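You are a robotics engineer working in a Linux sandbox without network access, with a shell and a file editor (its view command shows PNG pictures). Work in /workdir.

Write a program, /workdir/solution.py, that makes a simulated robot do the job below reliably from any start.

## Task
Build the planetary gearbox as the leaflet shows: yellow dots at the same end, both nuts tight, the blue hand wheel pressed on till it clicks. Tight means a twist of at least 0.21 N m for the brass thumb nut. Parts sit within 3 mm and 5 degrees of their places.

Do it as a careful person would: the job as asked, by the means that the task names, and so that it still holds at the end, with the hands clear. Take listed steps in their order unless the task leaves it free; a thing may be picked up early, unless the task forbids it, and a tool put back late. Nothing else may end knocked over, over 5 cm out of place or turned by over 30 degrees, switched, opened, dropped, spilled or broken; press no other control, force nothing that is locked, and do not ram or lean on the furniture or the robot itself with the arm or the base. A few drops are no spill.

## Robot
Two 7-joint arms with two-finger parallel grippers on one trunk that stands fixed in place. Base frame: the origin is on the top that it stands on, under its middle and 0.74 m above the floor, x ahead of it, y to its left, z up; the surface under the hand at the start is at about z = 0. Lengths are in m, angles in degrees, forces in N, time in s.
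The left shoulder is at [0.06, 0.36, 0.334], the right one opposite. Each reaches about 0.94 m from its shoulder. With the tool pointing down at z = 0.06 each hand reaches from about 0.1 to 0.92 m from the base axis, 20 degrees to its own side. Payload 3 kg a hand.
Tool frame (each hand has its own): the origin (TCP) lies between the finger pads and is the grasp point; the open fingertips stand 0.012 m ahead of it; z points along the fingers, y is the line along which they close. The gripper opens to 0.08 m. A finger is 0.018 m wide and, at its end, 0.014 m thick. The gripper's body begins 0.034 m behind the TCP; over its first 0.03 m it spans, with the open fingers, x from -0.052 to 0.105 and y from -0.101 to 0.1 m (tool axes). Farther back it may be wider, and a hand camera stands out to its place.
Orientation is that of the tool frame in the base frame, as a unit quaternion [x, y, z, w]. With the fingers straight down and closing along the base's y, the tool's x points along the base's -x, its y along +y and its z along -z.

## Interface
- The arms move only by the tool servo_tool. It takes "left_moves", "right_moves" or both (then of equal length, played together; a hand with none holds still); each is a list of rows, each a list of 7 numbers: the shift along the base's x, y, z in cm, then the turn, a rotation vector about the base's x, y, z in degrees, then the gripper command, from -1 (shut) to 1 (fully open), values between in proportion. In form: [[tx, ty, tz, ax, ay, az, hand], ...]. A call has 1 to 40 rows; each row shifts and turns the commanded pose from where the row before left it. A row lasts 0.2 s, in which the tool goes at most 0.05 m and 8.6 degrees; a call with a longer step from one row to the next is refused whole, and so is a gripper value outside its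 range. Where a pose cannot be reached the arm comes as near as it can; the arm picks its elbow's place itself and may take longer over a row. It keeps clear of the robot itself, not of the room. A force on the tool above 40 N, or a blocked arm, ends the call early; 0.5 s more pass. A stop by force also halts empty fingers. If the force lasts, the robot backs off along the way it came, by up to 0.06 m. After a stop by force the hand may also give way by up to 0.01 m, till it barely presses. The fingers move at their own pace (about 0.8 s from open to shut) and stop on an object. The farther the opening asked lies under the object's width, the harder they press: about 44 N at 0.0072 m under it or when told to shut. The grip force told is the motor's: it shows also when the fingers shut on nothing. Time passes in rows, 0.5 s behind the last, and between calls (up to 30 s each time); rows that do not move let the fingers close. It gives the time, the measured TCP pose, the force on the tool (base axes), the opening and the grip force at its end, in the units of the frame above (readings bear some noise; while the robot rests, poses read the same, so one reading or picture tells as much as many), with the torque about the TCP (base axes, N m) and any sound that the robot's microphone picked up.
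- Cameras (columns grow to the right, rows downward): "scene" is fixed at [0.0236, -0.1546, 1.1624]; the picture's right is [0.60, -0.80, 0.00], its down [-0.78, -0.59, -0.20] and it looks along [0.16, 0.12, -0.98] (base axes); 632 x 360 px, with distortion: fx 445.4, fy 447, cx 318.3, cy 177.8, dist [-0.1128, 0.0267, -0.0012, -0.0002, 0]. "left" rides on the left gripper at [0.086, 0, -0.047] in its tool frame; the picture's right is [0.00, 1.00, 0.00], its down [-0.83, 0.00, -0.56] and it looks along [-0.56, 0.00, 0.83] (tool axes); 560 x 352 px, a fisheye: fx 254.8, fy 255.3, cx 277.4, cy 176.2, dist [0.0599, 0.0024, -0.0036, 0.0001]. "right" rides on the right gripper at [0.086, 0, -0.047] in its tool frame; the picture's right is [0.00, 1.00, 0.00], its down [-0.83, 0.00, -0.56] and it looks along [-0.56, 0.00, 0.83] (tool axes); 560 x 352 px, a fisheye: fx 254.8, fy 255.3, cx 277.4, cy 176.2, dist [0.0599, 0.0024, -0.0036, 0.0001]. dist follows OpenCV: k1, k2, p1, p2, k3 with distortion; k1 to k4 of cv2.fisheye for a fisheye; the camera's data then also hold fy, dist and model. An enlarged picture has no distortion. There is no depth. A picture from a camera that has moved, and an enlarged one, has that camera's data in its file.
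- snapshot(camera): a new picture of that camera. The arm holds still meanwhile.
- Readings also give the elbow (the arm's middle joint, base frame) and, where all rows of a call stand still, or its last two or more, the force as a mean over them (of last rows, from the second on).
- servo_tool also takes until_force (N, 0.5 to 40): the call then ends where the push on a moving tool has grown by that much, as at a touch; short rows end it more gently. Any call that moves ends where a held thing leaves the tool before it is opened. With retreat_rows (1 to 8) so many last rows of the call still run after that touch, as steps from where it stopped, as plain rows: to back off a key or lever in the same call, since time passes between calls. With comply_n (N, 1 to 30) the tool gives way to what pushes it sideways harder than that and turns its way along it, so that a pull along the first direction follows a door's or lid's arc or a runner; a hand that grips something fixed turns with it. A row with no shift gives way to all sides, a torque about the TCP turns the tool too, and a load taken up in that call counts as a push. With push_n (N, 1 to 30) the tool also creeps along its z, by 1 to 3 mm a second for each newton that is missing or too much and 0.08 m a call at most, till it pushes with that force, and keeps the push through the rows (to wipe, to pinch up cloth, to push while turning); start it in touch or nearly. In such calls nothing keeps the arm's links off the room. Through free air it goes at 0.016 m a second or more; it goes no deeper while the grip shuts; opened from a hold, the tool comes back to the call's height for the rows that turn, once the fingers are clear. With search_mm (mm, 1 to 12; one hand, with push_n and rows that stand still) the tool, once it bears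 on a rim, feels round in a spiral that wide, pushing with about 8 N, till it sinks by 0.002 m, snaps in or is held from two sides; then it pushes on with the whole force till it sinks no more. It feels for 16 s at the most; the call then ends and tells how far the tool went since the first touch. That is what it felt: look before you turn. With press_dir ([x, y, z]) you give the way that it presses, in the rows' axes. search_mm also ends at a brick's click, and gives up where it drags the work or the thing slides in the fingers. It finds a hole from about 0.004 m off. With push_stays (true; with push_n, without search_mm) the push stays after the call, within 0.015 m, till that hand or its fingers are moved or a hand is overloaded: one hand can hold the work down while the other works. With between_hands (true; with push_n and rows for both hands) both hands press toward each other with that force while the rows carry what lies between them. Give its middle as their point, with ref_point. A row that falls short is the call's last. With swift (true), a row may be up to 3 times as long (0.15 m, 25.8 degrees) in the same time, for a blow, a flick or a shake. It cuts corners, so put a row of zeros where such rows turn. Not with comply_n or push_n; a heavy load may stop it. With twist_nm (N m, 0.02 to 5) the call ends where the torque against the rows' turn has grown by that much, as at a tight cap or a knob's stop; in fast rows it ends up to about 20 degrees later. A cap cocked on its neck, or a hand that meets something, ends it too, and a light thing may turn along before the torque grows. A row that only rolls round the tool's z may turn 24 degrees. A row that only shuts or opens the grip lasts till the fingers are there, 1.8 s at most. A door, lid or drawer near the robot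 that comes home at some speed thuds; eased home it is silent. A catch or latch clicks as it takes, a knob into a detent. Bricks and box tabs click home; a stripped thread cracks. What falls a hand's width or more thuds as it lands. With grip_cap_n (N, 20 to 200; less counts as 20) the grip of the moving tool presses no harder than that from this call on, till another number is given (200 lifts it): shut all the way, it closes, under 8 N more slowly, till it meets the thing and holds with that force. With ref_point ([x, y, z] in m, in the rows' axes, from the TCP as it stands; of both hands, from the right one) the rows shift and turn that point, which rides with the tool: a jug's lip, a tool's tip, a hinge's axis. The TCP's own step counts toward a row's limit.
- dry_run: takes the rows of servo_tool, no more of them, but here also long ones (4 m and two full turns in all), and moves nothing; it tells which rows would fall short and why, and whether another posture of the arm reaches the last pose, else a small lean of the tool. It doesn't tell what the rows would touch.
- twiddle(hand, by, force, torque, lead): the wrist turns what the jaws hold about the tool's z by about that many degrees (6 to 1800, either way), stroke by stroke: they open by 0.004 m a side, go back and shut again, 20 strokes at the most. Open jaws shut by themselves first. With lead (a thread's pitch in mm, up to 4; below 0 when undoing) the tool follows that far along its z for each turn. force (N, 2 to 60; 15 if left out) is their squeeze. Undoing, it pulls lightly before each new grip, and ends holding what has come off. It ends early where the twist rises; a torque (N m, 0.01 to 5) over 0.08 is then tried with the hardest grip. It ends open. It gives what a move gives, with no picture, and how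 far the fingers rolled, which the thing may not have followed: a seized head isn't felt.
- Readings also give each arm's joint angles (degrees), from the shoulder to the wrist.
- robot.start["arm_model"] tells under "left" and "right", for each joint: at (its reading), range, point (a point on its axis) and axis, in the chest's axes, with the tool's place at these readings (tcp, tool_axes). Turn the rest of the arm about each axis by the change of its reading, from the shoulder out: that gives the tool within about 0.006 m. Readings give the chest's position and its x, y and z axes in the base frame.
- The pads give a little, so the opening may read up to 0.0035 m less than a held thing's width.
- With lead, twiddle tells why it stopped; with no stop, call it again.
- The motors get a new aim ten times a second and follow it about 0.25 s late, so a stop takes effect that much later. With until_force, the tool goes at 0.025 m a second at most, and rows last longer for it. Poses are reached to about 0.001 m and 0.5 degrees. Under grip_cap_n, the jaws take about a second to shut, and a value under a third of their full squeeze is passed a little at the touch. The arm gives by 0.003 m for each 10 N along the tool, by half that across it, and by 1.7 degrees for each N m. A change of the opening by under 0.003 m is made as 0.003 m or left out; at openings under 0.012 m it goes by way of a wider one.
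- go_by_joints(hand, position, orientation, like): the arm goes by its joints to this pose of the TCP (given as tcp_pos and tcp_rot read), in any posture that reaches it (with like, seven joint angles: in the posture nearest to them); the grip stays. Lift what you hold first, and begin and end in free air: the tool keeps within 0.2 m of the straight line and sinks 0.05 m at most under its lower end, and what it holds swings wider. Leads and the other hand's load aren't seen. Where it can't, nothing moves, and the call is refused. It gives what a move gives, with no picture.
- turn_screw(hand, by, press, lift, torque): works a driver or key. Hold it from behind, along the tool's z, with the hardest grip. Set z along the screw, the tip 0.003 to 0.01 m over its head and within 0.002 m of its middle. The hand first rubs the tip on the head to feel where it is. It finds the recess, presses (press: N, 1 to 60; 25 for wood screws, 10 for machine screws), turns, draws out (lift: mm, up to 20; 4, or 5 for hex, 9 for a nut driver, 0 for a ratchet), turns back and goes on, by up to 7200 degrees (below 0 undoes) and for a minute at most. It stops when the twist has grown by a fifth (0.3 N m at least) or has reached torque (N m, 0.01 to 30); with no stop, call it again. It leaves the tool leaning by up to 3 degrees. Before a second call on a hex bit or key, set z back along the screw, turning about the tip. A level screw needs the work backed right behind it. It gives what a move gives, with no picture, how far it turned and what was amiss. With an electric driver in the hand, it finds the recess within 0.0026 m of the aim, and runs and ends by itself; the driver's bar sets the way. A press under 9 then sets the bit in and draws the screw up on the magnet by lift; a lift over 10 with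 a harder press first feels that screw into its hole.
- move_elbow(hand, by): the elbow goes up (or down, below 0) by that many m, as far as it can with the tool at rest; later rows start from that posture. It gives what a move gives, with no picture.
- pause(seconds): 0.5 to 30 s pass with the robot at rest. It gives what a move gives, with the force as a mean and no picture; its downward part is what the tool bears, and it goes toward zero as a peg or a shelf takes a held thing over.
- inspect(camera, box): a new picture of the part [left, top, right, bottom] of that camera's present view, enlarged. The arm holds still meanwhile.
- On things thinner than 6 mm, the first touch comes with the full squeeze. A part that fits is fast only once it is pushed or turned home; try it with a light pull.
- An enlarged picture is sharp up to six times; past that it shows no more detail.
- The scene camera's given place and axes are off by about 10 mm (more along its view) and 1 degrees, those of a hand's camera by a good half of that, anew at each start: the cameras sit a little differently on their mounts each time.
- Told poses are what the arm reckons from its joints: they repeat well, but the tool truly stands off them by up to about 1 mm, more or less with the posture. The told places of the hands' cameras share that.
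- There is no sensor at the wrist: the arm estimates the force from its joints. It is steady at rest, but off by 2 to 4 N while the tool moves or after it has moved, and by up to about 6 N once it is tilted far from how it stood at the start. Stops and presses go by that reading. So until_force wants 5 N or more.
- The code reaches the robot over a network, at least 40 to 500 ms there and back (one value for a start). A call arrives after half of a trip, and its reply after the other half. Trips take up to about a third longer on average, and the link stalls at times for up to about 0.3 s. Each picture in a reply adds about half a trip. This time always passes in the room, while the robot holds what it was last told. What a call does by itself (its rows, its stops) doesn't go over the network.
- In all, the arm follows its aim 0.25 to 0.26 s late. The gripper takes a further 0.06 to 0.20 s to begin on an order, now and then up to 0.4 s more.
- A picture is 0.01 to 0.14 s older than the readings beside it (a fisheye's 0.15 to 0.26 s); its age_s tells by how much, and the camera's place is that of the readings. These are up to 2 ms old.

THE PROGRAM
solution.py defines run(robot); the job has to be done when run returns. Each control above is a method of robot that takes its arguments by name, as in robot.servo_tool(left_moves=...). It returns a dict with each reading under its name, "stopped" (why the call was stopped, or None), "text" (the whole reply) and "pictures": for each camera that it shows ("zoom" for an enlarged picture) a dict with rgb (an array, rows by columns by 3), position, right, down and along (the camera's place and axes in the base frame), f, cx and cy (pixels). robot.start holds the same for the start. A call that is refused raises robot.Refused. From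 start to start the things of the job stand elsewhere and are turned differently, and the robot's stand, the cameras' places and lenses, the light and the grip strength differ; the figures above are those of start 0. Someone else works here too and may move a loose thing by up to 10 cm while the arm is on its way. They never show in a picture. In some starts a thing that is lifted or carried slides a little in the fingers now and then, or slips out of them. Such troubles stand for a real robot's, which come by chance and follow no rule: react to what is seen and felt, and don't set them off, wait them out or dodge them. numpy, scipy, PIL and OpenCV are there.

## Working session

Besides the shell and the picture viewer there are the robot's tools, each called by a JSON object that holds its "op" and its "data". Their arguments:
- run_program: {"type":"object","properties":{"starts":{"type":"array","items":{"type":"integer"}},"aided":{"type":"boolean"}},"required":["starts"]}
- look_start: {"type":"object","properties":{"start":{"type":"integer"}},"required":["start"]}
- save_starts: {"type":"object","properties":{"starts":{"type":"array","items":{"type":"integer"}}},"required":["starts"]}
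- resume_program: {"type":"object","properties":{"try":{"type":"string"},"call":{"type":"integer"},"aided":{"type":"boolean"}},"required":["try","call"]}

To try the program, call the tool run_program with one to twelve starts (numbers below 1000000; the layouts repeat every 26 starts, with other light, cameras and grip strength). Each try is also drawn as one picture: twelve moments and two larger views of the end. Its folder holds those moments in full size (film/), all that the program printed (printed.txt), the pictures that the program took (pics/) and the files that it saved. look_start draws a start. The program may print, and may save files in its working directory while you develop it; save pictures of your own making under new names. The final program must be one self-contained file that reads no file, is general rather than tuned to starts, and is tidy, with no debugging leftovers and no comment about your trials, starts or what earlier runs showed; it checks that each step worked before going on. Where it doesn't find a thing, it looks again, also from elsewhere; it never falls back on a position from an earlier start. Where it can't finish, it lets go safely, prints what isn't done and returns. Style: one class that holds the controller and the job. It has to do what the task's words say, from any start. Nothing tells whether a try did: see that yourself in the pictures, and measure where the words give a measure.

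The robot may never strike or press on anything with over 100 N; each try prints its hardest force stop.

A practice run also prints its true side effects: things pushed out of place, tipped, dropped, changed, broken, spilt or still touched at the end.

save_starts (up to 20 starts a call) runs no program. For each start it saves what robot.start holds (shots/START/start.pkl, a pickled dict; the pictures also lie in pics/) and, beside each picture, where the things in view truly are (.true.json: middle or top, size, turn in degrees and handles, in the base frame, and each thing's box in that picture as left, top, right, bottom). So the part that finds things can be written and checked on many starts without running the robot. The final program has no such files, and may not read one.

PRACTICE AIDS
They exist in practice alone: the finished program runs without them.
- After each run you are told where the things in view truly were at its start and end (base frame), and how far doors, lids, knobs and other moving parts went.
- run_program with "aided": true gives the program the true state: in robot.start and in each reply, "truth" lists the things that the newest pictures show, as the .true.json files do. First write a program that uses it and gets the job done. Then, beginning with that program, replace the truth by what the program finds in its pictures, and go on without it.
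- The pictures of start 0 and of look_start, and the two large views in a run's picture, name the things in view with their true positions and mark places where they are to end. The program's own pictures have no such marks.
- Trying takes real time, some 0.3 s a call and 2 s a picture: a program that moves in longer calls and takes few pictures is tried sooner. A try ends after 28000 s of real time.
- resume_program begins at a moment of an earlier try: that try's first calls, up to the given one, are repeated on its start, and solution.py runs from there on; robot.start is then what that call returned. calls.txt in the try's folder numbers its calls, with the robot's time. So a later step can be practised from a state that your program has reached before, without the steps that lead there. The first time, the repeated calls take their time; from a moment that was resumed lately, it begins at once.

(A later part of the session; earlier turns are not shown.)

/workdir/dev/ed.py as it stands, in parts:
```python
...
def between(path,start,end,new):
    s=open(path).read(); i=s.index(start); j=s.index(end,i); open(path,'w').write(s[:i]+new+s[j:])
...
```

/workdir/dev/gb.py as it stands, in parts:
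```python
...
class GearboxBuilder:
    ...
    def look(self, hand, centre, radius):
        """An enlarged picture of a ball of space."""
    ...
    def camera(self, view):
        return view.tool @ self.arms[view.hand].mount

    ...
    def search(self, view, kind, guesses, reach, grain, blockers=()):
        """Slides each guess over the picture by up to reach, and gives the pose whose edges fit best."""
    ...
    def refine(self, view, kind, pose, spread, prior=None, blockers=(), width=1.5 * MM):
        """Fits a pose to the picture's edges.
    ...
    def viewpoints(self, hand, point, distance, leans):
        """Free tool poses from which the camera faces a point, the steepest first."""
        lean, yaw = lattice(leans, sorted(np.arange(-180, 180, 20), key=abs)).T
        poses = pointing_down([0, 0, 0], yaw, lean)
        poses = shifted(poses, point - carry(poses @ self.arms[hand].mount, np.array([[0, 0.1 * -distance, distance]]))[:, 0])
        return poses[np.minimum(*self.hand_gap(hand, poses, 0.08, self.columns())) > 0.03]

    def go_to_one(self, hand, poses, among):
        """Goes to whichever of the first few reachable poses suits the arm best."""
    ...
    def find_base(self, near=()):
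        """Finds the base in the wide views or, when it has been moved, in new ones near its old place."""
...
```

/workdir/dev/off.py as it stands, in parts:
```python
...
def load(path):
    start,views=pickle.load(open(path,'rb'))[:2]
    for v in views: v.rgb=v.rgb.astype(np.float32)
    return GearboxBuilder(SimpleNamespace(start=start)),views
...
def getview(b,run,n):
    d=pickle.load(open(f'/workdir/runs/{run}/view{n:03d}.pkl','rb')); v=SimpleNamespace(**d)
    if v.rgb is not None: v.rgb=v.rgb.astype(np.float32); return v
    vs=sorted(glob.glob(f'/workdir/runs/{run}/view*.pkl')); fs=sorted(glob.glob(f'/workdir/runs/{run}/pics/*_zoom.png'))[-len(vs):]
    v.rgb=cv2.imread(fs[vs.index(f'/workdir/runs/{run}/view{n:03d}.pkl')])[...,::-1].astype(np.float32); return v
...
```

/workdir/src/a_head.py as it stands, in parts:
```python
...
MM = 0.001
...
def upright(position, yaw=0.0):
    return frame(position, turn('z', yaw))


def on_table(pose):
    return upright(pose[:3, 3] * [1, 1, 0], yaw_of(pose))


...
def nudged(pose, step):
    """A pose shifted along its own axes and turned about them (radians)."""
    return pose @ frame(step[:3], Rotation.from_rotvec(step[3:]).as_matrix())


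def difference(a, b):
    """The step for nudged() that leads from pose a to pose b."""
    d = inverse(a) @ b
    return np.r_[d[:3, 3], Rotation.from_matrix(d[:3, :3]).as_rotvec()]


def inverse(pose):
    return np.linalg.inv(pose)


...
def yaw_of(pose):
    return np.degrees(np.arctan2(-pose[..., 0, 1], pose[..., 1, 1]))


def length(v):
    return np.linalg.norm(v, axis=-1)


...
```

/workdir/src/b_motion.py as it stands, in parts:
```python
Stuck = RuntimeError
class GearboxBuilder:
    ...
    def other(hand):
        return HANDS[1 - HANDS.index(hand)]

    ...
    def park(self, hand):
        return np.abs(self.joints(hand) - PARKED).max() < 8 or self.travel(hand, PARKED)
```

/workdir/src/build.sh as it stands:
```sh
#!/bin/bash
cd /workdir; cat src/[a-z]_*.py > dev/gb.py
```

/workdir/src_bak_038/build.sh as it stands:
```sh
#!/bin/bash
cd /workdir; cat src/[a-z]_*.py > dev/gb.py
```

```bash
cd /workdir; sed -n 215,440p src/f_handle.py; cat dev/dbg.py dev/job.py dev/off.py dev/plantest.py dev/sum.sh dev/ed.py
```

```text
        return False

    def swing(self, hand):
        """The least and the greatest turn about the upright that the hand round a nut has room for."""
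        ends, roll = [], self.arms[hand].limits[6]
        for way in (-1, 1):
            angles, joints, end = way * np.arange(4, 250, 4), self.joints(hand), 0
            poses = swung(self.link_poses(hand, joints)[0, 7], angles)
            gaps = np.minimum(*self.hand_gap(hand, poses, self.slack_opening('thumb nut'), self.columns()))
            for angle, pose, gap in zip(angles, poses, gaps):
                joints = self.follow(hand, joints, pose)
                if (gap < 2 * MM or self.limit_room(hand, joints) < 1 or not roll[0] + 15 < joints[6] < roll[1] - 15
                        or self.agility(hand, joints)[0] < 0.035 or self.arm_gap(hand, joints)[0] < 0.006):
                    break
                end = angle
            ends.append(end)
        spare = max(ends[1] - ends[0] - 264, 0) / 2
        return ends[0] + spare, ends[1] - spare

    def turning(self, hand, pose, angle):
        """Rows that turn the tool from a pose about the upright; those of a plain roll may be long."""
        rolls = pose[2, 2] < -0.999
        count = max(int(np.ceil(abs(angle) / (23.9 if rolls else 8))), 1)
        axis = -pose[:3, 2] if rolls else np.array([0, 0, 1.0])
        return [[0, 0, 0, *(axis * angle / count).tolist(), self.arms[hand].opening / 0.04 - 1]] * count

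    def twist(self, hand, angle):
        """The twist against screwing in that the wrist reads at rest, after a small turn."""
        self.servo(hand, self.turning(hand, self.arms[hand].aim, angle) + self.still(hand, 2))
        return self.now[hand + '_wrist_torque'][2]

    def tighten(self, hand, room, near_end):
        """Grips a nut and turns it on in small steps, and tells whether it is tight.

        A weak grip slips on a tight nut, so a lower twist counts too where it lasts.
        """
        self.twist(hand, 3)
        free = np.mean([self.twist(hand, -1) for _ in range(3)])
        self.set_opening(hand, 0.0)
        step = min(6.0, room / 4)
        twists, steps = [], int(min(room, 120) / step)
        while len(twists) < steps and (near_end or len(twists) < 3 or np.mean(twists[-3:]) > 0.08):
            twists.append(self.twist(hand, -step) - free)
            firm = len(twists) >= 3 and np.mean(twists[-3:]) > TIGHT + 0.1
            if firm or len(twists) >= 7 and np.mean(twists[-7:]) > TIGHT:
                self.twist(hand, -min(12, room - step * len(twists)))
                self.note('twists', free, np.array(twists), self.now[hand + '_wrist_torque'])
                return self.grips_part(hand, 'thumb nut')
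        self.note('twists', free, np.array(twists))
        return False

    def screw_down(self, hand, station):
        """Runs a nut down its thread stroke by stroke, and tells whether it ends tight."""
        arm, (low, high) = self.arms[hand], self.swing(hand)
        start, turned, resists = frame(self.tool(hand)[:3, 3], station.tool[:3, :3]), 0.0, False
        needed = 360 * np.clip(self.height_over(hand, station), 0, THREAD) / PITCH
        self.note('swing', low, high, needed)

        def angle():
            return (yaw_of(self.tool(hand)) - yaw_of(start) - (low + high) / 2 + 180) % 360 - 180 + (low + high) / 2

        while turned < needed + 900 and high - low > 10 and self.grips_part(hand, 'thumb nut'):
            if angle() > low + 8:
                resists = self.servo(hand, self.turning(hand, arm.aim, low - angle()), twist_nm=0.22)
            turned += (high if turned else 0.0) - angle() + 1e-6
            if resists or turned < 300: self.report(hand, station, f'stroke {turned:.0f} {self.joints(hand).round()}')
            lower = raised(swung(start, angle()), -min(turned / 360 * PITCH, start[2, 3] - station.tool[2, 3]))
            arm.opening = self.slack_opening('thumb nut')
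            rows = self.still(hand, 1) + self.rows(hand, lower) + self.turning(hand, lower, high - angle())
            if resists or turned > needed + 200:
                self.servo(hand, rows)
                if self.tighten(hand, high - low, turned > needed - 300):
                    return True
            else:
                rows += self.still(hand, 1)
                arm.opening = 0.0
                self.servo(hand, rows + self.still(hand, 1))
        return False

    def fasten(self, step):
        """Screws down a nut that sits on its post, till it is felt to be tight and seen to be home."""
        self.refused, height = [], THREAD
        for attempt in range(8):
            station = self.screwing_station(step)
            hand = station.hand
            self.note('screwing', hand, station.cost, station.joints.round())
            self.park(self.other(hand))
            if not self.travel(hand, station.joints):
                continue
            self.set_opening(hand, self.slack_opening(step.kind))
            if not self.measure_base(hand):
                self.find_base([self.base[:3, 3]])
                continue
            station.tool = self.base @ step.seat @ station.grip
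            if not self.can_reach(hand, station.tool):
                continue
            self.take_again(hand, station, height)
            self.push(hand, 5, 0.6)
            self.report(hand, station, 'on nut')
            tight = self.screw_down(hand, station)
            self.let_go(hand, self.slack_opening(step.kind), station.tool[2, 3] - step.seat[2, 3] + OVER_POSTS)
            seen = self.seen_over_seat(hand, step)
            if tight and (seen is None or seen < 4 * MM):
                return
            height = max(seen or 0.0, 0.0)
        raise Stuck('a nut does not come tight')

    def press_on(self, hand):
        """Presses the wheel onto its shaft, and tells whether it clicked."""
        for force in (25, 30):
            self.push(hand, force, 1.6, comply_n=4)
            self.note('press', self.now[hand + '_force'], self.now.get('heard'))
            if any(sound in str(self.now.get('heard')) for sound in ('snap', 'click')):
                return True
        return False

    def seen_over_seat(self, hand, step):
        """How high over its seat a picture shows a part, or None where it shows none."""
        seat, size = self.base @ step.seat, PARTS[step.kind]
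        view = self.look(hand, seat[:3, 3] + [0, 0, size.height / 2], size.radius + 0.03)
        blockers = [self.columns_of('base', self.base)[:6], self.columns()[self.columns()[:, 3] > 0.005]]
        spread = (0.0005, 0.0005, 0.002, 1, 1, 0.01 if self.is_round(step.kind) else 1)
        fit = self.refine(view, step.kind, seat, spread, blockers=blockers)
        if fit.support < 0.65:
            for height in np.arange(3 * MM, step.entry, 3 * MM):
                higher = self.refine(view, step.kind, raised(seat, height), spread, blockers=blockers)
                fit = higher if higher.support > max(fit.support + 0.05, 0.6) else fit
        self.note('seated', difference(seat, fit.pose) * [1000, 1000, 1000, 57, 57, 57], fit.support)
        return (fit.pose - seat)[2, 3] if fit.support > 0.45 else None

    def place(self, hand, step):
        """Puts the held part in its seat, or a nut onto its thread, and tells whether that is done."""
        station = self.line_up(hand, step)
        if station is None:
            return False
        self.report(hand, station, 'above')
        clear = station.tool[2, 3] - step.seat[2, 3] + OVER_POSTS
        for attempt in range(4):
            home = self.lower(hand, step, station)
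            height = self.height_over(hand, station)
            if not home and (height > step.entry - 4 * MM or not self.grips_part(hand, step.kind)) and not attempt:
                self.rise(hand, clear)
                return False
            if home and step.kind == 'hand wheel':
                home = self.press_on(hand)
            self.let_go(hand, self.slack_opening(step.kind), clear)
            seen = self.seen_over_seat(hand, step)
            if home if seen is None else (seen < 4 * MM + THREAD * (step.kind == 'thumb nut')
                                          and (home or step.kind != 'hand wheel')):
                return True
            before = self.base
            self.measure_base(hand)
            station.tool = self.base @ inverse(before) @ station.tool
            self.take_again(hand, station, max(height if seen is None else seen, station.stop))
        raise Stuck(f'the {step.kind} does not go home')

    def take_again(self, hand, station, height):
        """Grips a part that hangs at some height over its seat, from over it."""
        self.move(hand, frame([*station.tool[:2, 3], self.tool(hand)[2, 3]], station.tool[:3, :3]))
        self.move(hand, raised(station.tool, height), 0.025, until_force=9)
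        self.set_opening(hand, 0.0)

    # ------------------------------------------------------------ the job

    def fetch(self, step):
        """Takes up a part for a step, looking for one first if need be."""
        for view in self.look_again(lambda: step.kind not in self.missing(), self.last_seen):
            self.take_stock(self.spot(view, self.map_table(view), self.missing()))
        parts = sorted((part for part in self.loose if part.kind == step.kind), key=lambda part: apart(part.pose, self.base))
        if not parts:
            raise Stuck(f'a {step.kind} was not found')
        plan = self.plan(parts, step, {})
        if plan is None:
            raise Stuck(f'no hand can get at a {step.kind}')
        self.note('PLAN', step.kind, plan.hand, plan.cost, plan.detour, plan.part.pose[:2, 3] * 1000, plan.joints.round())
        self.pick(plan)

    def build(self, step):
        self.refused, self.regrips = [], 0
        for attempt in range(24):
            hand = next((hand for hand in HANDS if self.arms[hand].load and self.still_holds(hand)), None)
            if hand is None:
                self.fetch(step)
            elif self.place(hand, step):
                if step.kind == 'thumb nut':
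                    self.fasten(step)
                self.fitted.append((step.kind, step.seat))
                return
        raise Stuck(f'the {step.kind} would not go on')

    def survey(self):
        """Finds the base, measures both cameras on it, and finds the parts."""
        self.look_over_table()
        self.find_base()
        for hand in HANDS[::-1]:
            self.calibrate(hand)
        self.find_parts()

    def withdraw(self):
        """Puts back what a hand still holds, and takes both hands clear."""
        for hand in HANDS:
            arm = self.arms[hand]
            self.refused = []
            if arm.load:
                self.rise(hand, OVER_POSTS + 0.03)
                self.set_down(hand, arm.load.source)
            if not arm.load and not arm.opening:
                self.let_go(hand, 0.08, self.tool(hand)[2, 3] + 0.05)
        for hand in HANDS:
            self.park(hand)

    def work(self):
        """Does the whole job, or tells what is left of it."""
        try:
            self.survey()
            for step in STEPS:
                self.build(step)
            print('The gearbox is built: both nuts are tight and the hand wheel has clicked.')
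        except (Stuck, self.robot.Refused) as trouble:
            left = ', '.join(step.kind for step in STEPS[len(self.fitted):])
            print(f'Stopped, because {trouble}. Not done: {left}.')
        self.withdraw()

import sys,time,pickle,os; sys.path.insert(0,'/workdir/dev')
from gb import *
np.set_printoptions(precision=2,suppress=True,linewidth=200)
class Counting:
    def __init__(s,r,n=0): s._r=r; s.n=n; s.start=r.start; s.Refused=r.Refused
    def __getattr__(s,k):
        f=getattr(s._r,k)
        def g(*a,**kw):
            try: r=f(*a,**kw)
            except s.Refused as e:
                print('REFUSED',k,np.round(kw.get('like',[]),0),str(e)[:200],file=s.log,flush=True); raise
            s.n+=1; s.last=r
            return r
        return g
STATE=('last_seen','arms','loose','fitted','base','seen','bare','wall_y')
class D(GearboxBuilder):
    quiet=False
    def __init__(s,robot,state=None):
        S=pickle.load(open(state,'rb')) if state else None
        r=Counting(robot,S['n'] if S else 0)
        if S: r.start=S['start']
        super().__init__(r); s.first=r.start; s.log=r.log=open('log.txt','w'); s.t0=time.time()
        if S:
            for k in S['keys']: setattr(s,k,S['keys'][k])
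            s.now=robot.start; s.map_clutter()
    def note(s,*w):
        t=' '.join(str(np.round(x,2) if isinstance(x,(float,np.floating)) else x) for x in w)
        if time.time()-s.t0>getattr(s,'limit',3300) and not getattr(s,'over',0): s.over=1; raise Stuck('dev time limit')
        print(f"[{s.robot.n} {s.now['time_s']:.0f}s {time.time()-s.t0:.0f}r]",t,file=s.log,flush=True)
    def save(s,name):
        first={k:v for k,v in s.first.items() if k!='truth'}
        pickle.dump(dict(n=s.robot.n,start=first,keys={k:getattr(s,k) for k in STATE}),open(name+'.pkl','wb')); s.note('saved',name,round(time.time()-s.t0))
    def survey(s):
        if s.base is None: super().survey(); s.note('survey',s.missing(),s.wall_y,s.base[:2,3]*1000,yaw_of(s.base)); s.save('s0')
    def build(s,step):
        i=[k for k,x in enumerate(STEPS) if x is step][0]
        if i<len(s.fitted): return
        if i>=getattr(s,'last',99): raise Stuck('dev stop')
        super().build(step); s.save(f's{i+1}')
    def look(s,*a,**k):
        v=super().look(*a,**k); v.n=s.robot.n; v.fits=[]; pass
        pickle.dump(dict(vars(v),rgb=v.rgb.astype(np.uint8),mount=s.arms[v.hand].mount),open(f'view{v.n:03d}.pkl','wb'))
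        return v
    def refine(s,view,kind,pose,spread,prior=None,blockers=(),**k):
        f=super().refine(view,kind,pose,spread,prior,blockers,**k)
        view.fits=[x for x in view.fits if x[0]!=kind]+[(kind,f.pose,blockers)]
        im=np.ascontiguousarray(np.clip(view.rgb*min(2.5,200/np.percentile(view.rgb,97)),0,255).astype(np.uint8)[...,::-1])
        for kd,p,bl in view.fits:
            for q in s.project(view,carry(p,s.visible_edges(view,kd,p,bl)[:,:3])): cv2.circle(im,tuple((q*16).round().astype(int).tolist()),14,(255,0,255) if kd=='base' else (0,255,0),-1,cv2.LINE_AA,4)
        cv2.putText(im,str(view.n),(4,22),0,.8,(255,255,255),2)
        cv2.imwrite(f'fit{view.n:03d}.jpg',im)
        return f
    def take_reply(s,hand,reply):
        if reply['stopped']: s.note('  stop:',reply['stopped'][:95])
        for k in reply:
            if 'sound' in k or 'hear' in k: s.note('  SOUND',k,reply[k])
        T=reply.get('truth') or []; T=T['things'] if isinstance(T,dict) else T
        known=s.__dict__.setdefault('known',[])
        for t in T:
            c=np.array(t.get('centre',[9,9,9]))
            if c[0]>5 or min(np.hypot(*(c[:2]-np.array(reply[h+'_tcp_pos'][:2]))) for h in HANDS)<.02 and c[2]>.035: continue
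            if s.base is not None and np.hypot(*(c[:2]-s.base[:2,3]))<.08 and 'base' not in t['name']: continue
            if not any(n==t['name'] and length(c-p)<.006 for n,p in known):
                known.append((t['name'],c))
                if s.robot.n>14 and getattr(s,'watch',0): s.note('  TRUTH new',t['name'],c*1000,t.get('size'),'tcp',np.array(reply[hand+'_tcp_pos'])*1000)
        s.watch=1
        return super().take_reply(hand,reply)
    def things(s):
        T=s.now.get('truth') or []; return T['things'] if isinstance(T,dict) else T
    def measure_load(s,hand):
        load=s.arms[hand].load; held=s.tool(hand)@load.pose
        for t in s.things():
            c=np.array(t.get('centre',[9,9,9]))
            if load.kind in t['name'] and length(c-held[:3,3])<.06: s.note('  true load',(c-held[:3,3])@s.tool(hand)[:3,:3]*1000,np.array(t.get('size'))*1000,{k:v for k,v in t.items() if k not in('name','centre','size','box','handles')})
        return super().measure_load(hand)
import sys; sys.path.insert(0,'/workdir/dev')
from dbg import *
def survey(b):
    b.park('right'); b.park('left')
    b.find_base()
    for hand in ('right','left'):
        b.calibrate(hand); b.note('base',b.base[:3,3]*1000,yaw_of(b.base))
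    b.find_parts(); b.note(b.missing(),b.wall_y)
    b.save('s0')
def steps(b,last=19):
    for i in range(len(b.fitted),last):
        b.build(STEPS[i]); b.save(f's{i+1}')
import sys,pickle,time,copy,json,glob; sys.path.insert(0,'/workdir/dev')
from gb import *
from montage import montage
def load(path):
    start,views=pickle.load(open(path,'rb'))[:2]
    for v in views: v.rgb=v.rgb.astype(np.float32)
    return GearboxBuilder(SimpleNamespace(start=start)),views
def bgr(v): return np.ascontiguousarray(np.clip(v.rgb,0,255).astype(np.uint8)[...,::-1])
def draw(b,v,im,kind,pose,col=(0,255,0),k=1,blockers=()):
    for p in b.project(v,carry(pose,b.visible_edges(v,kind,pose,blockers)[:,:3])):
        p=((p+.5)*k-.5).round().astype(int)
        if 0<=p[0]<im.shape[1] and 0<=p[1]<im.shape[0]: im[p[1],p[0]]=col
def truth(s):
    out=[]
    for f in glob.glob(f'/workdir/shots/{s%26}/pics/*.true.json'):
        J=json.load(open(f)); J=J['things'] if isinstance(J,dict) else J
        for t in J:
            k=t['name'].replace('gearbox base','base'); p=t.get('centre')
            if p and not any(k==a and np.hypot(p[0]-q[0],p[1]-q[1])<.002 for a,q,_ in out): out.append((k,np.array(p),t))
    return out
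np.set_printoptions(precision=2,suppress=True,linewidth=200)
def restore(path):
    S=pickle.load(open(path,'rb')); b=GearboxBuilder(SimpleNamespace(start=S['start']))
    for k in S['keys']: setattr(b,k,S['keys'][k])
    b.now=dict(b.now)
    for h in HANDS: b.now[h+'_joint angles']=list(PARKED)
    b.map_clutter(); return b
def showmap(b):
    H=(b.clutter<=0).sum(2)*5.0
    im=cv2.resize(np.dstack([H*0,H*.8,np.clip(H*4,0,255)]).astype(np.uint8),MAP_SHAPE[::-1],interpolation=0)
    im[b.bare]=np.maximum(im[b.bare],90); im[b.explained(0),0]=255; im[~b.seen,0]=120
    return np.ascontiguousarray(im[::-1,::-1])
def getview(b,run,n):
    d=pickle.load(open(f'/workdir/runs/{run}/view{n:03d}.pkl','rb')); v=SimpleNamespace(**d)
    if v.rgb is not None: v.rgb=v.rgb.astype(np.float32); return v
    vs=sorted(glob.glob(f'/workdir/runs/{run}/view*.pkl')); fs=sorted(glob.glob(f'/workdir/runs/{run}/pics/*_zoom.png'))[-len(vs):]
    v.rgb=cv2.imread(fs[vs.index(f'/workdir/runs/{run}/view{n:03d}.pkl')])[...,::-1].astype(np.float32); return v
def over(b,v,items,k=2,crop=None,gain=None):
    im=cv2.resize(np.ascontiguousarray(np.clip(v.rgb*(gain or min(2.5,200/np.percentile(v.rgb,97))),0,255).astype(np.uint8)[...,::-1]),None,fx=k,fy=k,interpolation=cv2.INTER_CUBIC)
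    for kind,pose,col in items:
        for q in b.project(v,carry(pose,b.visible_edges(v,kind,pose)[:,:3])): cv2.circle(im,tuple((((q+.5)*k-.5)*16).round().astype(int).tolist()),14,col,-1,cv2.LINE_AA,4)
    return im if crop is None else im[crop[1]*k:crop[3]*k,crop[0]*k:crop[2]*k]
U=np.array([1000,1000,1000,57.3,57.3,57.3])
def gaps(b,hand,q,oq=None):
    q=np.array(q,float); L=b.link_poses(hand,q); c=b.ball_centres(L)[0]; r=ARM_BALLS[:,4]
    rb=b.robot_balls(hand,oq); nm=len(MAST_BALLS); na=len(ARM_BALLS)+4; nf=len(FOOT_BALLS)
    pts=carry(L[:,7],b.hand_points(.04))[0]; P=np.r_[c[ARM_LINKS>1],pts]; R=np.r_[r[ARM_LINKS>1],np.zeros(len(pts))]; K=np.r_[ARM_LINKS[ARM_LINKS>1],np.full(len(pts),8)]
    Dm=cdist(P,rb[:,:3])-rb[:,3]-R[:,None]; out={}
    pole=np.arange(nm)[(MAST_BALLS[:,2]!=.105)]
    for n,idx in (('pole',pole),('plate',np.arange(nm)[MAST_BALLS[:,2]==.105]),('other',np.arange(nm,nm+na)),('lfoot',np.arange(nm+na,nm+na+nf)),('rfoot',np.arange(nm+na+nf,nm+na+2*nf))):
        d=Dm[:,idx].min(1); out[n]=(int(d.min()*1000),int(K[d.argmin()]))
    inner=ARM_LINKS<2; d=(cdist(P[K>3],c[inner])-r[inner]-R[K>3,None]).min(1); out['own']=(int(d.min()*1000),int(K[K>3][d.argmin()]))
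    fore=(ARM_LINKS==4)|(ARM_LINKS==3); d=(cdist(P[K>6],c[fore])-r[fore]-R[K>6,None]).min(1); out['fore']=int(d.min()*1000)
    out['low']=int((P[:,2]-R)[K<7].min()*1000)
    return L[0,7,:3,3].round(3),out
import sys; sys.path.insert(0,'/workdir/dev')
from off import *
def layout(s):
    return restore(sorted(glob.glob(f'/workdir/runs/0{"27" if s==0 else "[34][0-9]"}_start{s}/s0.pkl'))[-1])
def simulate(b):
    out=[]
    for step in STEPS[len(b.fitted):]:
        parts=sorted((p for p in b.loose if p.kind==step.kind),key=lambda p:apart(p.pose,b.base)); t=time.time()
        pl=b.plan(parts,step,{})
        if pl is None: out.append(f'NONE:{step.kind}{[(p.pose[:2,3]*1000).round().tolist() for p in parts]}'); b.forget(parts[0])
        else:
            lean=np.degrees(np.arccos(-pl.grip[2,2])); b.forget(pl.part); tag=f'{pl.hand[0]}{pl.cost:.0f}'+(f'/{lean:.0f}' if lean>1 else '')
            if pl.detour:
                b.arms[pl.hand].load=SimpleNamespace(kind=step.kind,pose=inverse(pl.grip)); d=b.resting_place(pl.hand,step); b.arms[pl.hand].load=None
                tag+='D' if d else f'D-FAIL:{step.kind}'
            out.append(tag+(f'[{time.time()-t:.0f}s]' if time.time()-t>15 else ''))
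        if step.kind=='thumb nut':
            try: st=b.screwing_station(step); out.append(f'(screw {st.hand[0]}{np.degrees(np.arccos(-st.tool[2,2])):.0f} room {st.room})')
            except RuntimeError: out.append('NOSCREW')
        b.fitted.append((step.kind,step.seat))
    return out
if __name__=='__main__':
    for s in map(int,sys.argv[1:]): print(s,*simulate(layout(s)),flush=True)
#!/bin/bash
# short digest of a run's log
for R in "$@"; do echo "== $R $(grep -c REFUSED $R/log.txt) refused; $(tail -n 1 $R/printed.txt | cut -c1-70)"
grep -E "survey|LOST|TRUTH|SOUND|stop:|searched|twists|True \[" $R/log.txt | grep -vE "as was asked|amount asked|snap" | cut -c1-170
python3 - $R <<'P'
import sys,re,numpy as np
L=open(sys.argv[1]+'/log.txt').read().split('\n')
for key in ('close','in hand','base [','seated'):
    rows=[l for l in L if '] '+key in l]
    A=[(l.split()[0][1:],[float(x) for x in re.findall(r'-?\d+\.\d*',l.split('] ',1)[1])]) for l in rows]
    if not A: continue
    sup=np.array([a[-1] for _,a in A]); big=[f"{n}:{np.round(a[:-1],1).tolist()}/{a[-1]}" for n,a in A if a[-1]<.6 or max(map(abs,a[:-1]))>(5 if key=='close' else 2.2) and not (key=='seated' and 6<a[2]<9)]
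    print(f'{key:8} n={len(A)} sup {sup.min():.2f}/{np.median(sup):.2f}',*big[:8])
print('turned at',*[l.split()[0][1:] for l in L if '] turned' in l],'grip',[l.split()[5] for l in L if 'gripped' in l][:1],'calib',*[l.split()[-1] for l in L if 'calib' in l],L[-2][:30])
P
done
def sub(path,a,b,count=1):
    s=open(path).read(); assert a in s,(path,a); open(path,'w').write(s.replace(a,b,count))
def between(path,start,end,new):
    s=open(path).read(); i=s.index(start); j=s.index(end,i); open(path,'w').write(s[:i]+new+s[j:])
A,B,C,D,E,F=['/workdir/src/'+n for n in ('a_head.py','b_motion.py','c_vision.py','d_survey.py','e_plan.py','f_handle.py')]
```

```bash
cd /workdir; for s in 20 25 24; do echo == $s; cut -c1-200 runs/042_start$s/log.txt | head -30; ls runs/042_start$s | grep fit | tr '\n' ' '; done; cat dev/montage.py; tail -5 dev/p1.txt
```

```text
== 20
[19 28s 37r]   TRUTH new spacer sleeve [ 201. -449.   13.] [0.018, 0.017, 0.025] tcp [ 521.4 -188.3  283.7]
[27 41s 52r] base found [258.47 -88.24   0.  ] -94.93
[42 76s 86r] calib right 5 [ -1.3   3.7 -14.9  -6.9  -0.2  -7.   -6.8   8.2  -0.    0.6   1.   10.8] 13.0
[45 80s 92r] base found [263.47 -81.73   0.  ] -94.79
[60 114s 126r] calib right 5 [ -0.7   3.7 -15.   -7.1  -1.6  -2.    0.5   3.6  -0.    0.5   0.9   2.9] 10.2
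[63 118s 130r] base found [262.99 -81.53   0.  ] -95.41
[78 151s 157r] calib right 5 [ -0.9   4.2 -13.9  -6.1   0.1 -12.6   0.8   4.6  -0.   -0.3   0.6  24.5] 22.2
[81 155s 161r] base found [264.15 -79.76   0.  ] -95.48
fit014.jpg fit018.jpg fit021.jpg fit030.jpg fit033.jpg fit036.jpg fit039.jpg fit042.jpg fit045.jpg fit048.jpg fit051.jpg fit054.jpg fit057.jpg fit060.jpg fit063.jpg fit066.jpg fit069.jpg fit072.jpg fit075.jpg fit078.jpg fit081.jpg == 25
[27 34s 39r] base found [ 198.06 -122.71    0.  ] -178.99
[42 64s 72r] calib right 5 [-1.1  4.8 -7.   0.2 -3.8  2.7 -4.9 -1.3 -0.  -0.6  1.1 -2.1] 10.2
[45 70s 78r] base found [ 198.82 -118.99    0.  ] -179.04
[60 96s 104r] calib right 5 [-1.   4.5 -6.1 -2.7 -4.6  6.3 -4.7  2.3 -0.  -0.4  1.7 -5.4] 10.4
[63 102s 110r] base found [ 199.21 -118.81    0.  ] -179.02
[78 127s 136r] calib right 5 [-0.7  4.6 -5.9 -3.3 -5.7  8.2 -4.6  2.3 -0.1 -0.4  2.4 -6.4] 13.1
[81 133s 142r] base found [ 198.73 -118.87    0.  ] -179.04
fit014.jpg fit018.jpg fit030.jpg fit033.jpg fit036.jpg fit039.jpg fit042.jpg fit045.jpg fit048.jpg fit051.jpg fit054.jpg fit057.jpg fit060.jpg fit063.jpg fit066.jpg fit069.jpg fit072.jpg fit075.jpg fit078.jpg fit081.jpg == 24
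[27 41s 48r] base found [289.94 -84.18   0.  ] -90.89
[42 77s 83r] calib right 5 [-1.5  3.9  5.1  0.4 -0.4 -2.2 -1.4  1.1 -0.   0.9  1.1  5.9] 1.1
[59 112s 119r] calib left 5 [-0.3  4.3 13.6 -0.1 -5.8  2.3  0.7 -0.8  0.   0.4  1.1 -5.9] 8.1
[64 122s 128r] base found [290.76 -83.12   0.  ] -90.53
[85 165s 164r] calib left 5 [-0.2  4.2 14.  -0.2 -5.4  0.1  0.4 -0.3  0.   0.1  0.7 -4.3] 1.4
[85 165s 172r] survey [] -0.62 [290.42 -83.56] -90.78
[85 165s 172r] saved s0 172
fit007.jpg fit011.jpg fit014.jpg fit018.jpg fit021.jpg fit024.jpg fit030.jpg fit033.jpg fit036.jpg fit039.jpg fit042.jpg fit047.jpg fit050.jpg fit053.jpg fit056.jpg fit059.jpg fit064.jpg fit069.jpg fit072.jpg fit075.jpg fit079.jpg fit082.jpg fit085.jpg import sys, cv2, numpy as np
def montage(files, out, cols=2, scale=1.0):
    ims=[cv2.imread(f) if isinstance(f,str) else f for f in files]
    ims=[cv2.resize(i,None,fx=scale,fy=scale,interpolation=cv2.INTER_CUBIC if scale>1 else cv2.INTER_AREA) for i in ims]
    h=max(i.shape[0] for i in ims); w=max(i.shape[1] for i in ims)
    rows=(len(ims)+cols-1)//cols
    M=np.zeros((rows*h,cols*w,3),np.uint8)
    for k,i in enumerate(ims):
        M[k//cols*h:k//cols*h+i.shape[0],k%cols*w:k%cols*w+i.shape[1]]=i
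    cv2.imwrite(out,M)
if __name__=='__main__':
    montage(sys.argv[4:],sys.argv[1],int(sys.argv[2]),float(sys.argv[3]))
10 r2 r2 r2 r4 l1 l4 r4 l4 r3 r5/15 r12/55D r2 l4/15 l4/15 l4 l2 l1 (screw r0 room 22) l4/15 (screw l0 room 22) l2
11 l2 l2 l3 l4/15 l1 l3 l3 l4 l3/15 l4/15 r4/15 r3/15 l2 r5/15 l3 l4/15 l1 (screw l0 room 22) r7/30 (screw l0 room 22) r3
12 l3 l2 l3 l3 l1 l3 l4 l4 l3/15 r6/15 r8/30 r3/15 l1 r4/15 l3 l3 l2 (screw l0 room 22) r3/15 (screw l0 room 22) l1
13 l4 l1 l3 l3/15 l1 l4 l4 l4 r3/15 r2 r4/15 r3 l2 l4/15 l2 l2 l1 (screw l0 room 22) l5/15 (screw l0 room 22) l1
14 l3 l2 r3 l5/15 l2/15 l4 l4 l2 r4 r4/15 r5/15 r3 l2 r6/15 l4 l3 l2 (screw l0 room 22) l4/15 (screw l0 room 22) l1
```

```bash
cd /workdir; python3 dev/montage.py /tmp/m.png 5 0.55 runs/042_start20/fit0{30,33,36,39,42}.jpg runs/042_start25/fit0{30,33,36,39,42}.jpg runs/042_start24/fit0{47,50,53,56,59}.jpg; python3 -c "
import cv2; print(cv2.imread('/tmp/m.png').shape)"
```

```text
(924, 1540, 3)
```

View /tmp/m.png

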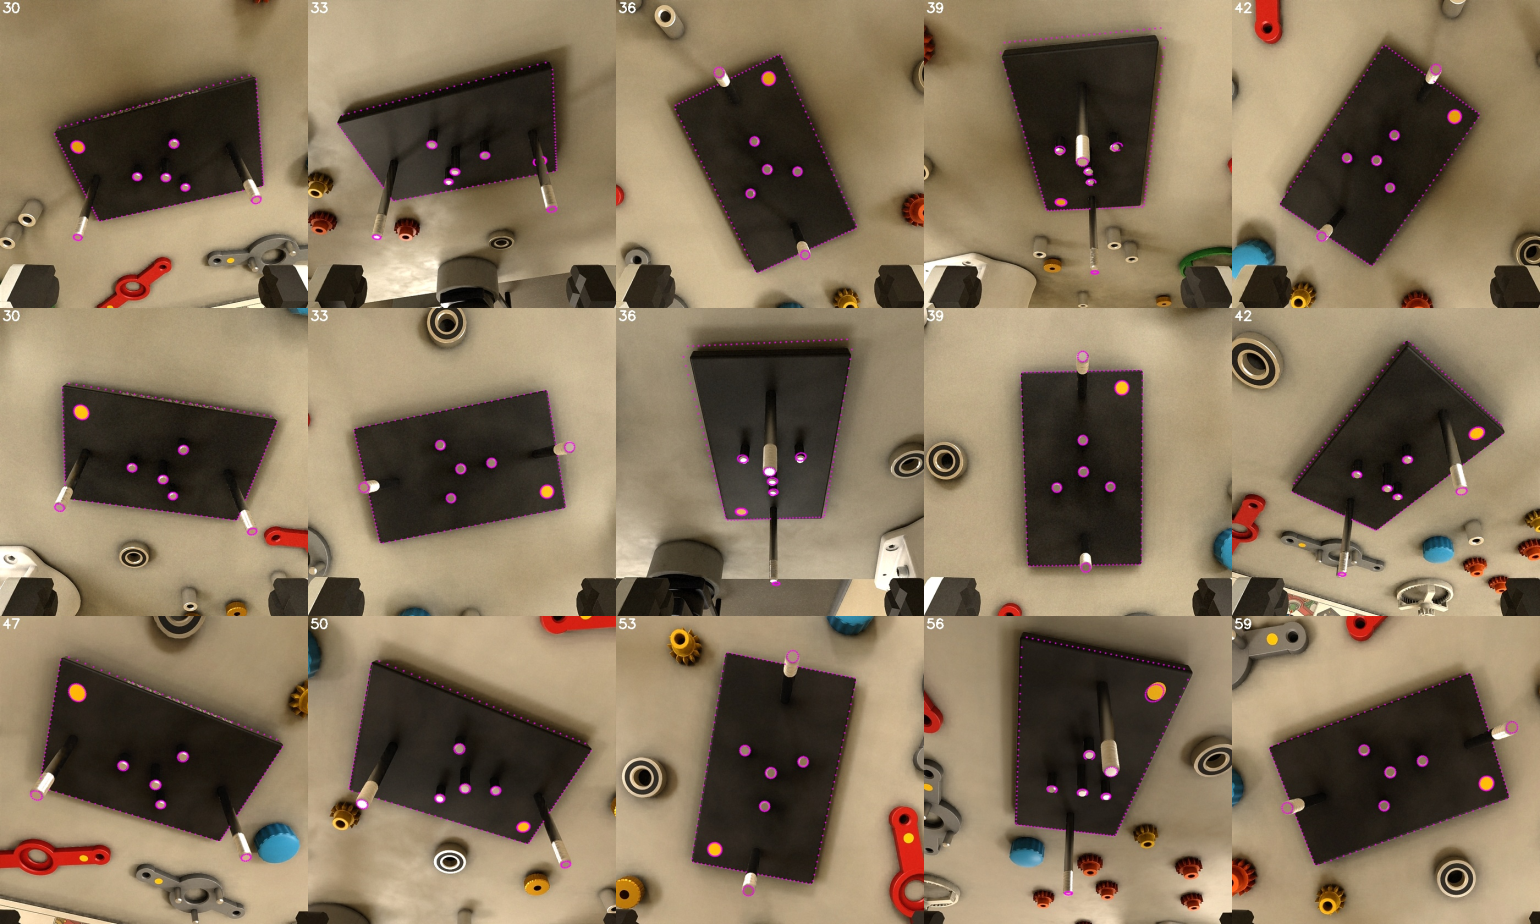

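```bash
cd /workdir; cat > /tmp/e1.py <<'E'
import sys; sys.path.insert(0,'/workdir/dev')
from ed import *
between(D,"    def shots_of_base(self, hand):","        raise Stuck(f'the {hand} camera",'''    def shot(self, view, pose, widths):
        """The base's pose in a camera's axes, fitted from a guess."""
        for width in widths:
            fit = self.refine(view, 'base', pose, (0.02, 0.02, 0.02, 3, 3, 5), width=width)
            pose = fit.pose
        spread = inverse(fit.weight + np.eye(6)) + np.diag([0.0004] * 3 + [0.002] * 3) ** 2
        return SimpleNamespace(view=view, base=inverse(self.camera(view)) @ pose, support=fit.support,
                               weight=np.linalg.cholesky(inverse(spread)).T)

    def shots_of_base(self, hand):
        """Shots of the base from unlike tool poses."""
        centre = self.base[:3, 3] + [0, 0, 0.02]
        self.park(self.other(hand))
        poses, shots = self.viewpoints(hand, centre, 0.25, (0, 28, -14)), []
        for attempt in range(8):
            if len(shots) == 5 or not len(poses):
                break
            novelty = np.min([np.full(len(poses), 9.0)] + [length((poses - shot.view.tool)[:, :3, :3].reshape(-1, 9))
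                                                           for shot in shots], 0)
            poses = poses[np.argsort(-novelty, kind='stable')]
            if not self.go_to_one(hand, poses, 3):
                break
            view = self.look(hand, centre, 0.125)
            poses = poses[length((poses - view.tool)[:, :3, :3].reshape(-1, 9)) > 0.1]
            pose = self.search(view, 'base', self.base @ upright([0, 0, 0], np.arange(-6, 7, 1.5)), 0.035, 1.5 * MM)
            shot = self.shot(view, pose, (6 * MM, 2 * MM))
            if shot.support > 0.5:
                shots.append(shot)
        return shots

    def agree(self, hand, shots):
        """Sets the camera's mount and the base's pose that suit some shots best, and tells how far each is off."""
        arm, base = self.arms[hand], self.base

        def misses(x):
            mount = nudged(arm.told_mount, x[:6])
            return np.concatenate([x / [0.01, 0.01, 0.01, 0.02, 0.02, 0.02, 0.05, 0.05, 0.0001, 0.001, 0.001, 0.2]]
                                  + [shot.weight @ difference(shot.view.tool @ mount @ shot.base, nudged(base, x[6:]))
                                     for shot in shots])

        fit = least_squares(misses, np.zeros(12), x_scale=0.001, loss='soft_l1')
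        arm.mount, self.base = nudged(arm.told_mount, fit.x[:6]), on_table(nudged(base, fit.x[6:]))
        off = np.abs(fit.fun[12:]).reshape(-1, 6).max(1)
        self.note('calib', hand, (fit.x[:6] * 1000).round(1), np.array([shot.support for shot in shots]), off.round(1))
        return off

    def settle(self, hand, shots):
        """Fits each shot again from what all of them say, and tells whether enough of them agree."""
        for _ in range(2):
            self.agree(hand, shots)
            shots = [self.shot(shot.view, self.base, (1.5 * MM,)) for shot in shots]
        while len(shots) > 3:
            off = self.agree(hand, shots)
            if off.max() < 4:
                return True
            shots.pop(off.argmax())
        return False

    def calibrate(self, hand):
        """Measures how a camera sits on its hand, from views of the base."""
        for attempt in range(4):
            shots = self.shots_of_base(hand)
            if len(shots) > 3 and self.settle(hand, shots):
                return
            self.arms[hand].mount = self.arms[hand].told_mount
            self.find_base([self.base[:3, 3]])
''')
E
python3 /tmp/e1.py; bash src/build.sh; cat > dev/caltest.py <<'E'
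import sys; sys.path.insert(0,'/workdir/dev')
from off import *
import re
class N(GearboxBuilder):
    def note(s,*w): print('   ',*w)
for run in sys.argv[1:]:
    s=int(run.split('start')[1]); L=open(f'/workdir/runs/{run}/log.txt').read().split('\n')
    b=N(SimpleNamespace(start=pickle.load(open(f'/workdir/shots/{s}/start.pkl','rb')))); prev=0
    for l in L:
        if 'base found' in l:
            x=[float(v) for v in re.findall(r'-?\d+\.\d*',l.split('found')[1])]; b.base=upright(np.array(x[:3])/1000,x[3]); prev=int(l[1:].split()[0])
        if 'calib' in l:
            n=int(l[1:].split()[0]); hand=l.split()[4]; print(run,l); b.arms[hand].mount=b.arms[hand].told_mount
            vs=[getview(b,run,k) for k in range(prev+1,n+1) if glob.glob(f'/workdir/runs/{run}/view{k:03d}.pkl')]; prev=n; shots=[]
            for v in vs:
                pose=b.search(v,'base',b.base@upright([0,0,0],np.arange(-6,7,1.5)),.035,1.5*MM); shots.append(b.shot(v,pose,(6*MM,2*MM)))
            print('  ->',b.settle(hand,shots),b.base[:2,3]*1000,yaw_of(b.base))
E
OMP_NUM_THREADS=1 python3 dev/caltest.py 042_start20 042_start25 042_start24
```

```text
042_start20 [42 76s 86r] calib right 5 [ -1.3   3.7 -14.9  -6.9  -0.2  -7.   -6.8   8.2  -0.    0.6   1.   10.8] 13.0
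    calib right [ -1.2   3.6 -15.   -6.6  -0.3  -5.2] [0.94 0.97 1.   0.61 0.98] [ 0.5  0.8  1.  13.   1.1]
    calib right [ -1.    3.8 -15.1  -5.5  -0.7  -2. ] [0.94 0.97 1.   0.99 0.98] [0.6 0.3 0.7 0.2 0.8]
    calib right [ -0.9   3.8 -15.1  -5.5  -1.1  -1.7] [0.94 0.97 0.99 0.98 0.98] [0.6 0.3 0.7 0.2 0.8]
  -> True [266.87 -82.48] -94.62281255411217
042_start20 [60 114s 126r] calib right 5 [ -0.7   3.7 -15.   -7.1  -1.6  -2.    0.5   3.6  -0.    0.5   0.9   2.9] 10.2
    calib right [ -0.8   3.8 -15.1  -6.5  -1.7  -1.7] [0.93 0.97 0.99 0.67 0.99] [ 0.3  0.6  0.7 10.1  1.1]
    calib right [ -0.6   3.9 -15.4  -5.7  -2.   -1.4] [0.94 0.97 0.99 0.94 0.99] [0.6 0.7 0.5 1.8 0.8]
    calib right [ -0.6   3.9 -15.4  -5.7  -2.   -1.4] [0.94 0.97 0.99 0.94 0.99] [0.6 0.7 0.5 1.8 0.8]
  -> True [266.79 -82.72] -94.66086597762272
042_start20 [78 151s 157r] calib right 5 [ -0.9   4.2 -13.9  -6.1   0.1 -12.6   0.8   4.6  -0.   -0.3   0.6  24.5] 22.2
    calib right [ -0.9   4.2 -14.3  -6.5  -0.3 -11.1] [0.95 0.56 1.   0.68 0.99] [ 1.  23.   2.4  8.4  1.7]
    calib right [ -0.7   3.7 -15.4  -5.8  -1.6  -2. ] [0.95 0.97 0.99 0.94 0.99] [1.  0.5 0.4 1.4 0.5]
    calib right [ -0.6   3.7 -15.4  -5.7  -1.7  -1.8] [0.95 0.97 0.99 0.94 0.99] [1.  0.5 0.4 1.4 0.6]
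  -> True [266.75 -82.67] -94.64357248704077
042_start25 [42 64s 72r] calib right 5 [-1.1  4.8 -7.   0.2 -3.8  2.7 -4.9 -1.3 -0.  -0.6  1.1 -2.1] 10.2
    calib right [-1.2  4.9 -7.1  0.9 -3.4  1.4] [0.94 1.   0.59 0.99 0.94] [ 1.3  0.6 10.1  0.7  0.7]
    calib right [-1.2  5.  -7.3  1.6 -2.8 -0.8] [0.94 1.   0.96 0.99 0.94] [0.9 0.3 0.2 0.4 1. ]
    calib right [-1.2  5.  -7.3  1.6 -2.8 -0.9] [0.94 1.   0.96 0.99 0.94] [0.9 0.3 0.2 0.4 1. ]
  -> True [ 202.64 -121.32] -178.95094981883162
042_start25 [60 96s 104r] calib right 5 [-1.   4.5 -6.1 -2.7 -4.6  6.3 -4.7  2.3 -0.  -0.4  1.7 -5.4] 10.4
    calib right [-0.9  4.8 -6.6 -1.9 -4.7  6.4] [0.94 0.99 0.68 0.99 0.74] [ 2.7  2.3 11.3  1.6  8.4]
    calib right [-1.4  5.  -7.4  1.1 -2.4 -1.2] [0.94 0.99 0.98 0.99 0.94] [0.4 0.3 0.6 0.5 0.7]
    calib right [-1.4  5.  -7.4  1.1 -2.4 -1.3] [0.94 0.99 0.98 0.99 0.94] [0.4 0.3 0.6 0.4 0.7]
  -> True [ 202.74 -121.35] -178.91730078574867
042_start25 [78 127s 136r] calib right 5 [-0.7  4.6 -5.9 -3.3 -5.7  8.2 -4.6  2.3 -0.1 -0.4  2.4 -6.4] 13.1
    calib right [-0.7  5.  -6.5 -1.8 -4.5  4.3] [0.95 0.99 0.64 0.99 0.7 ] [ 3.3  3.3 10.4  1.8 14.1]
    calib right [-1.5  5.1 -7.5  1.1 -2.1 -1.5] [0.94 1.   0.98 0.99 0.91] [0.3 0.6 0.3 0.4 0.7]
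    calib right [-1.4  5.1 -7.5  1.2 -2.1 -1.5] [0.94 1.   0.98 0.99 0.91] [0.3 0.6 0.3 0.4 0.7]
  -> True [ 202.7  -121.26] -178.90086391749065
042_start24 [42 77s 83r] calib right 5 [-1.5  3.9  5.1  0.4 -0.4 -2.2 -1.4  1.1 -0.   0.9  1.1  5.9] 1.1
    calib right [-1.5  4.   5.1  0.5 -0.4 -2.2] [0.94 0.97 1.   0.96 0.99] [0.6 0.5 0.8 1.  0.6]
    calib right [-1.3  4.   5.1  0.5 -1.2 -1.3] [0.94 0.97 0.99 0.97 0.99] [0.6 0.5 0.4 1.  0.6]
    calib right [-1.3  4.   5.1  0.5 -1.3 -1.2] [0.94 0.97 1.   0.97 1.  ] [0.6 0.5 0.4 1.  0.6]
  -> True [291.06 -82.83] -90.62842874127612
042_start24 [59 112s 119r] calib left 5 [-0.3  4.3 13.6 -0.1 -5.8  2.3  0.7 -0.8  0.   0.4  1.1 -5.9] 8.1
    calib left [-0.3  4.  13.9 -1.1 -4.8 -1.1] [0.94 0.88 0.98 0.95 0.98] [0.3 0.2 0.4 0.8 0.7]
    calib left [-0.4  4.  13.9 -1.  -4.6 -1.4] [0.94 0.88 0.98 0.95 0.97] [0.3 0.2 0.5 0.7 0.7]
    calib left [-0.4  4.  13.9 -1.  -4.6 -1.4] [0.94 0.88 0.98 0.95 0.97] [0.3 0.2 0.5 0.8 0.7]
  -> True [290.4  -83.71] -90.68569857012996
042_start24 [85 165s 164r] calib left 5 [-0.2  4.2 14.  -0.2 -5.4  0.1  0.4 -0.3  0.   0.1  0.7 -4.3] 1.4
    calib left [-0.2  4.5 14.   0.1 -5.7  1.4] [0.93 0.96 0.99 0.41 0.95 1.  ] [ 1.4  0.4  0.6 17.6  0.8  0.3]
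    calib left [-0.2  4.3 14.  -0.1 -5.3 -0.4] [0.93 0.96 0.99 0.93 0.95 1.  ] [0.9 0.4 0.5 0.4 0.5 0.7]
    calib left [-0.2  4.3 14.  -0.1 -5.2 -0.5] [0.93 0.96 0.99 0.93 0.95 1.  ] [0.9 0.4 0.5 0.4 0.5 0.7]
  -> True [290.43 -83.54] -90.73630594692035
```

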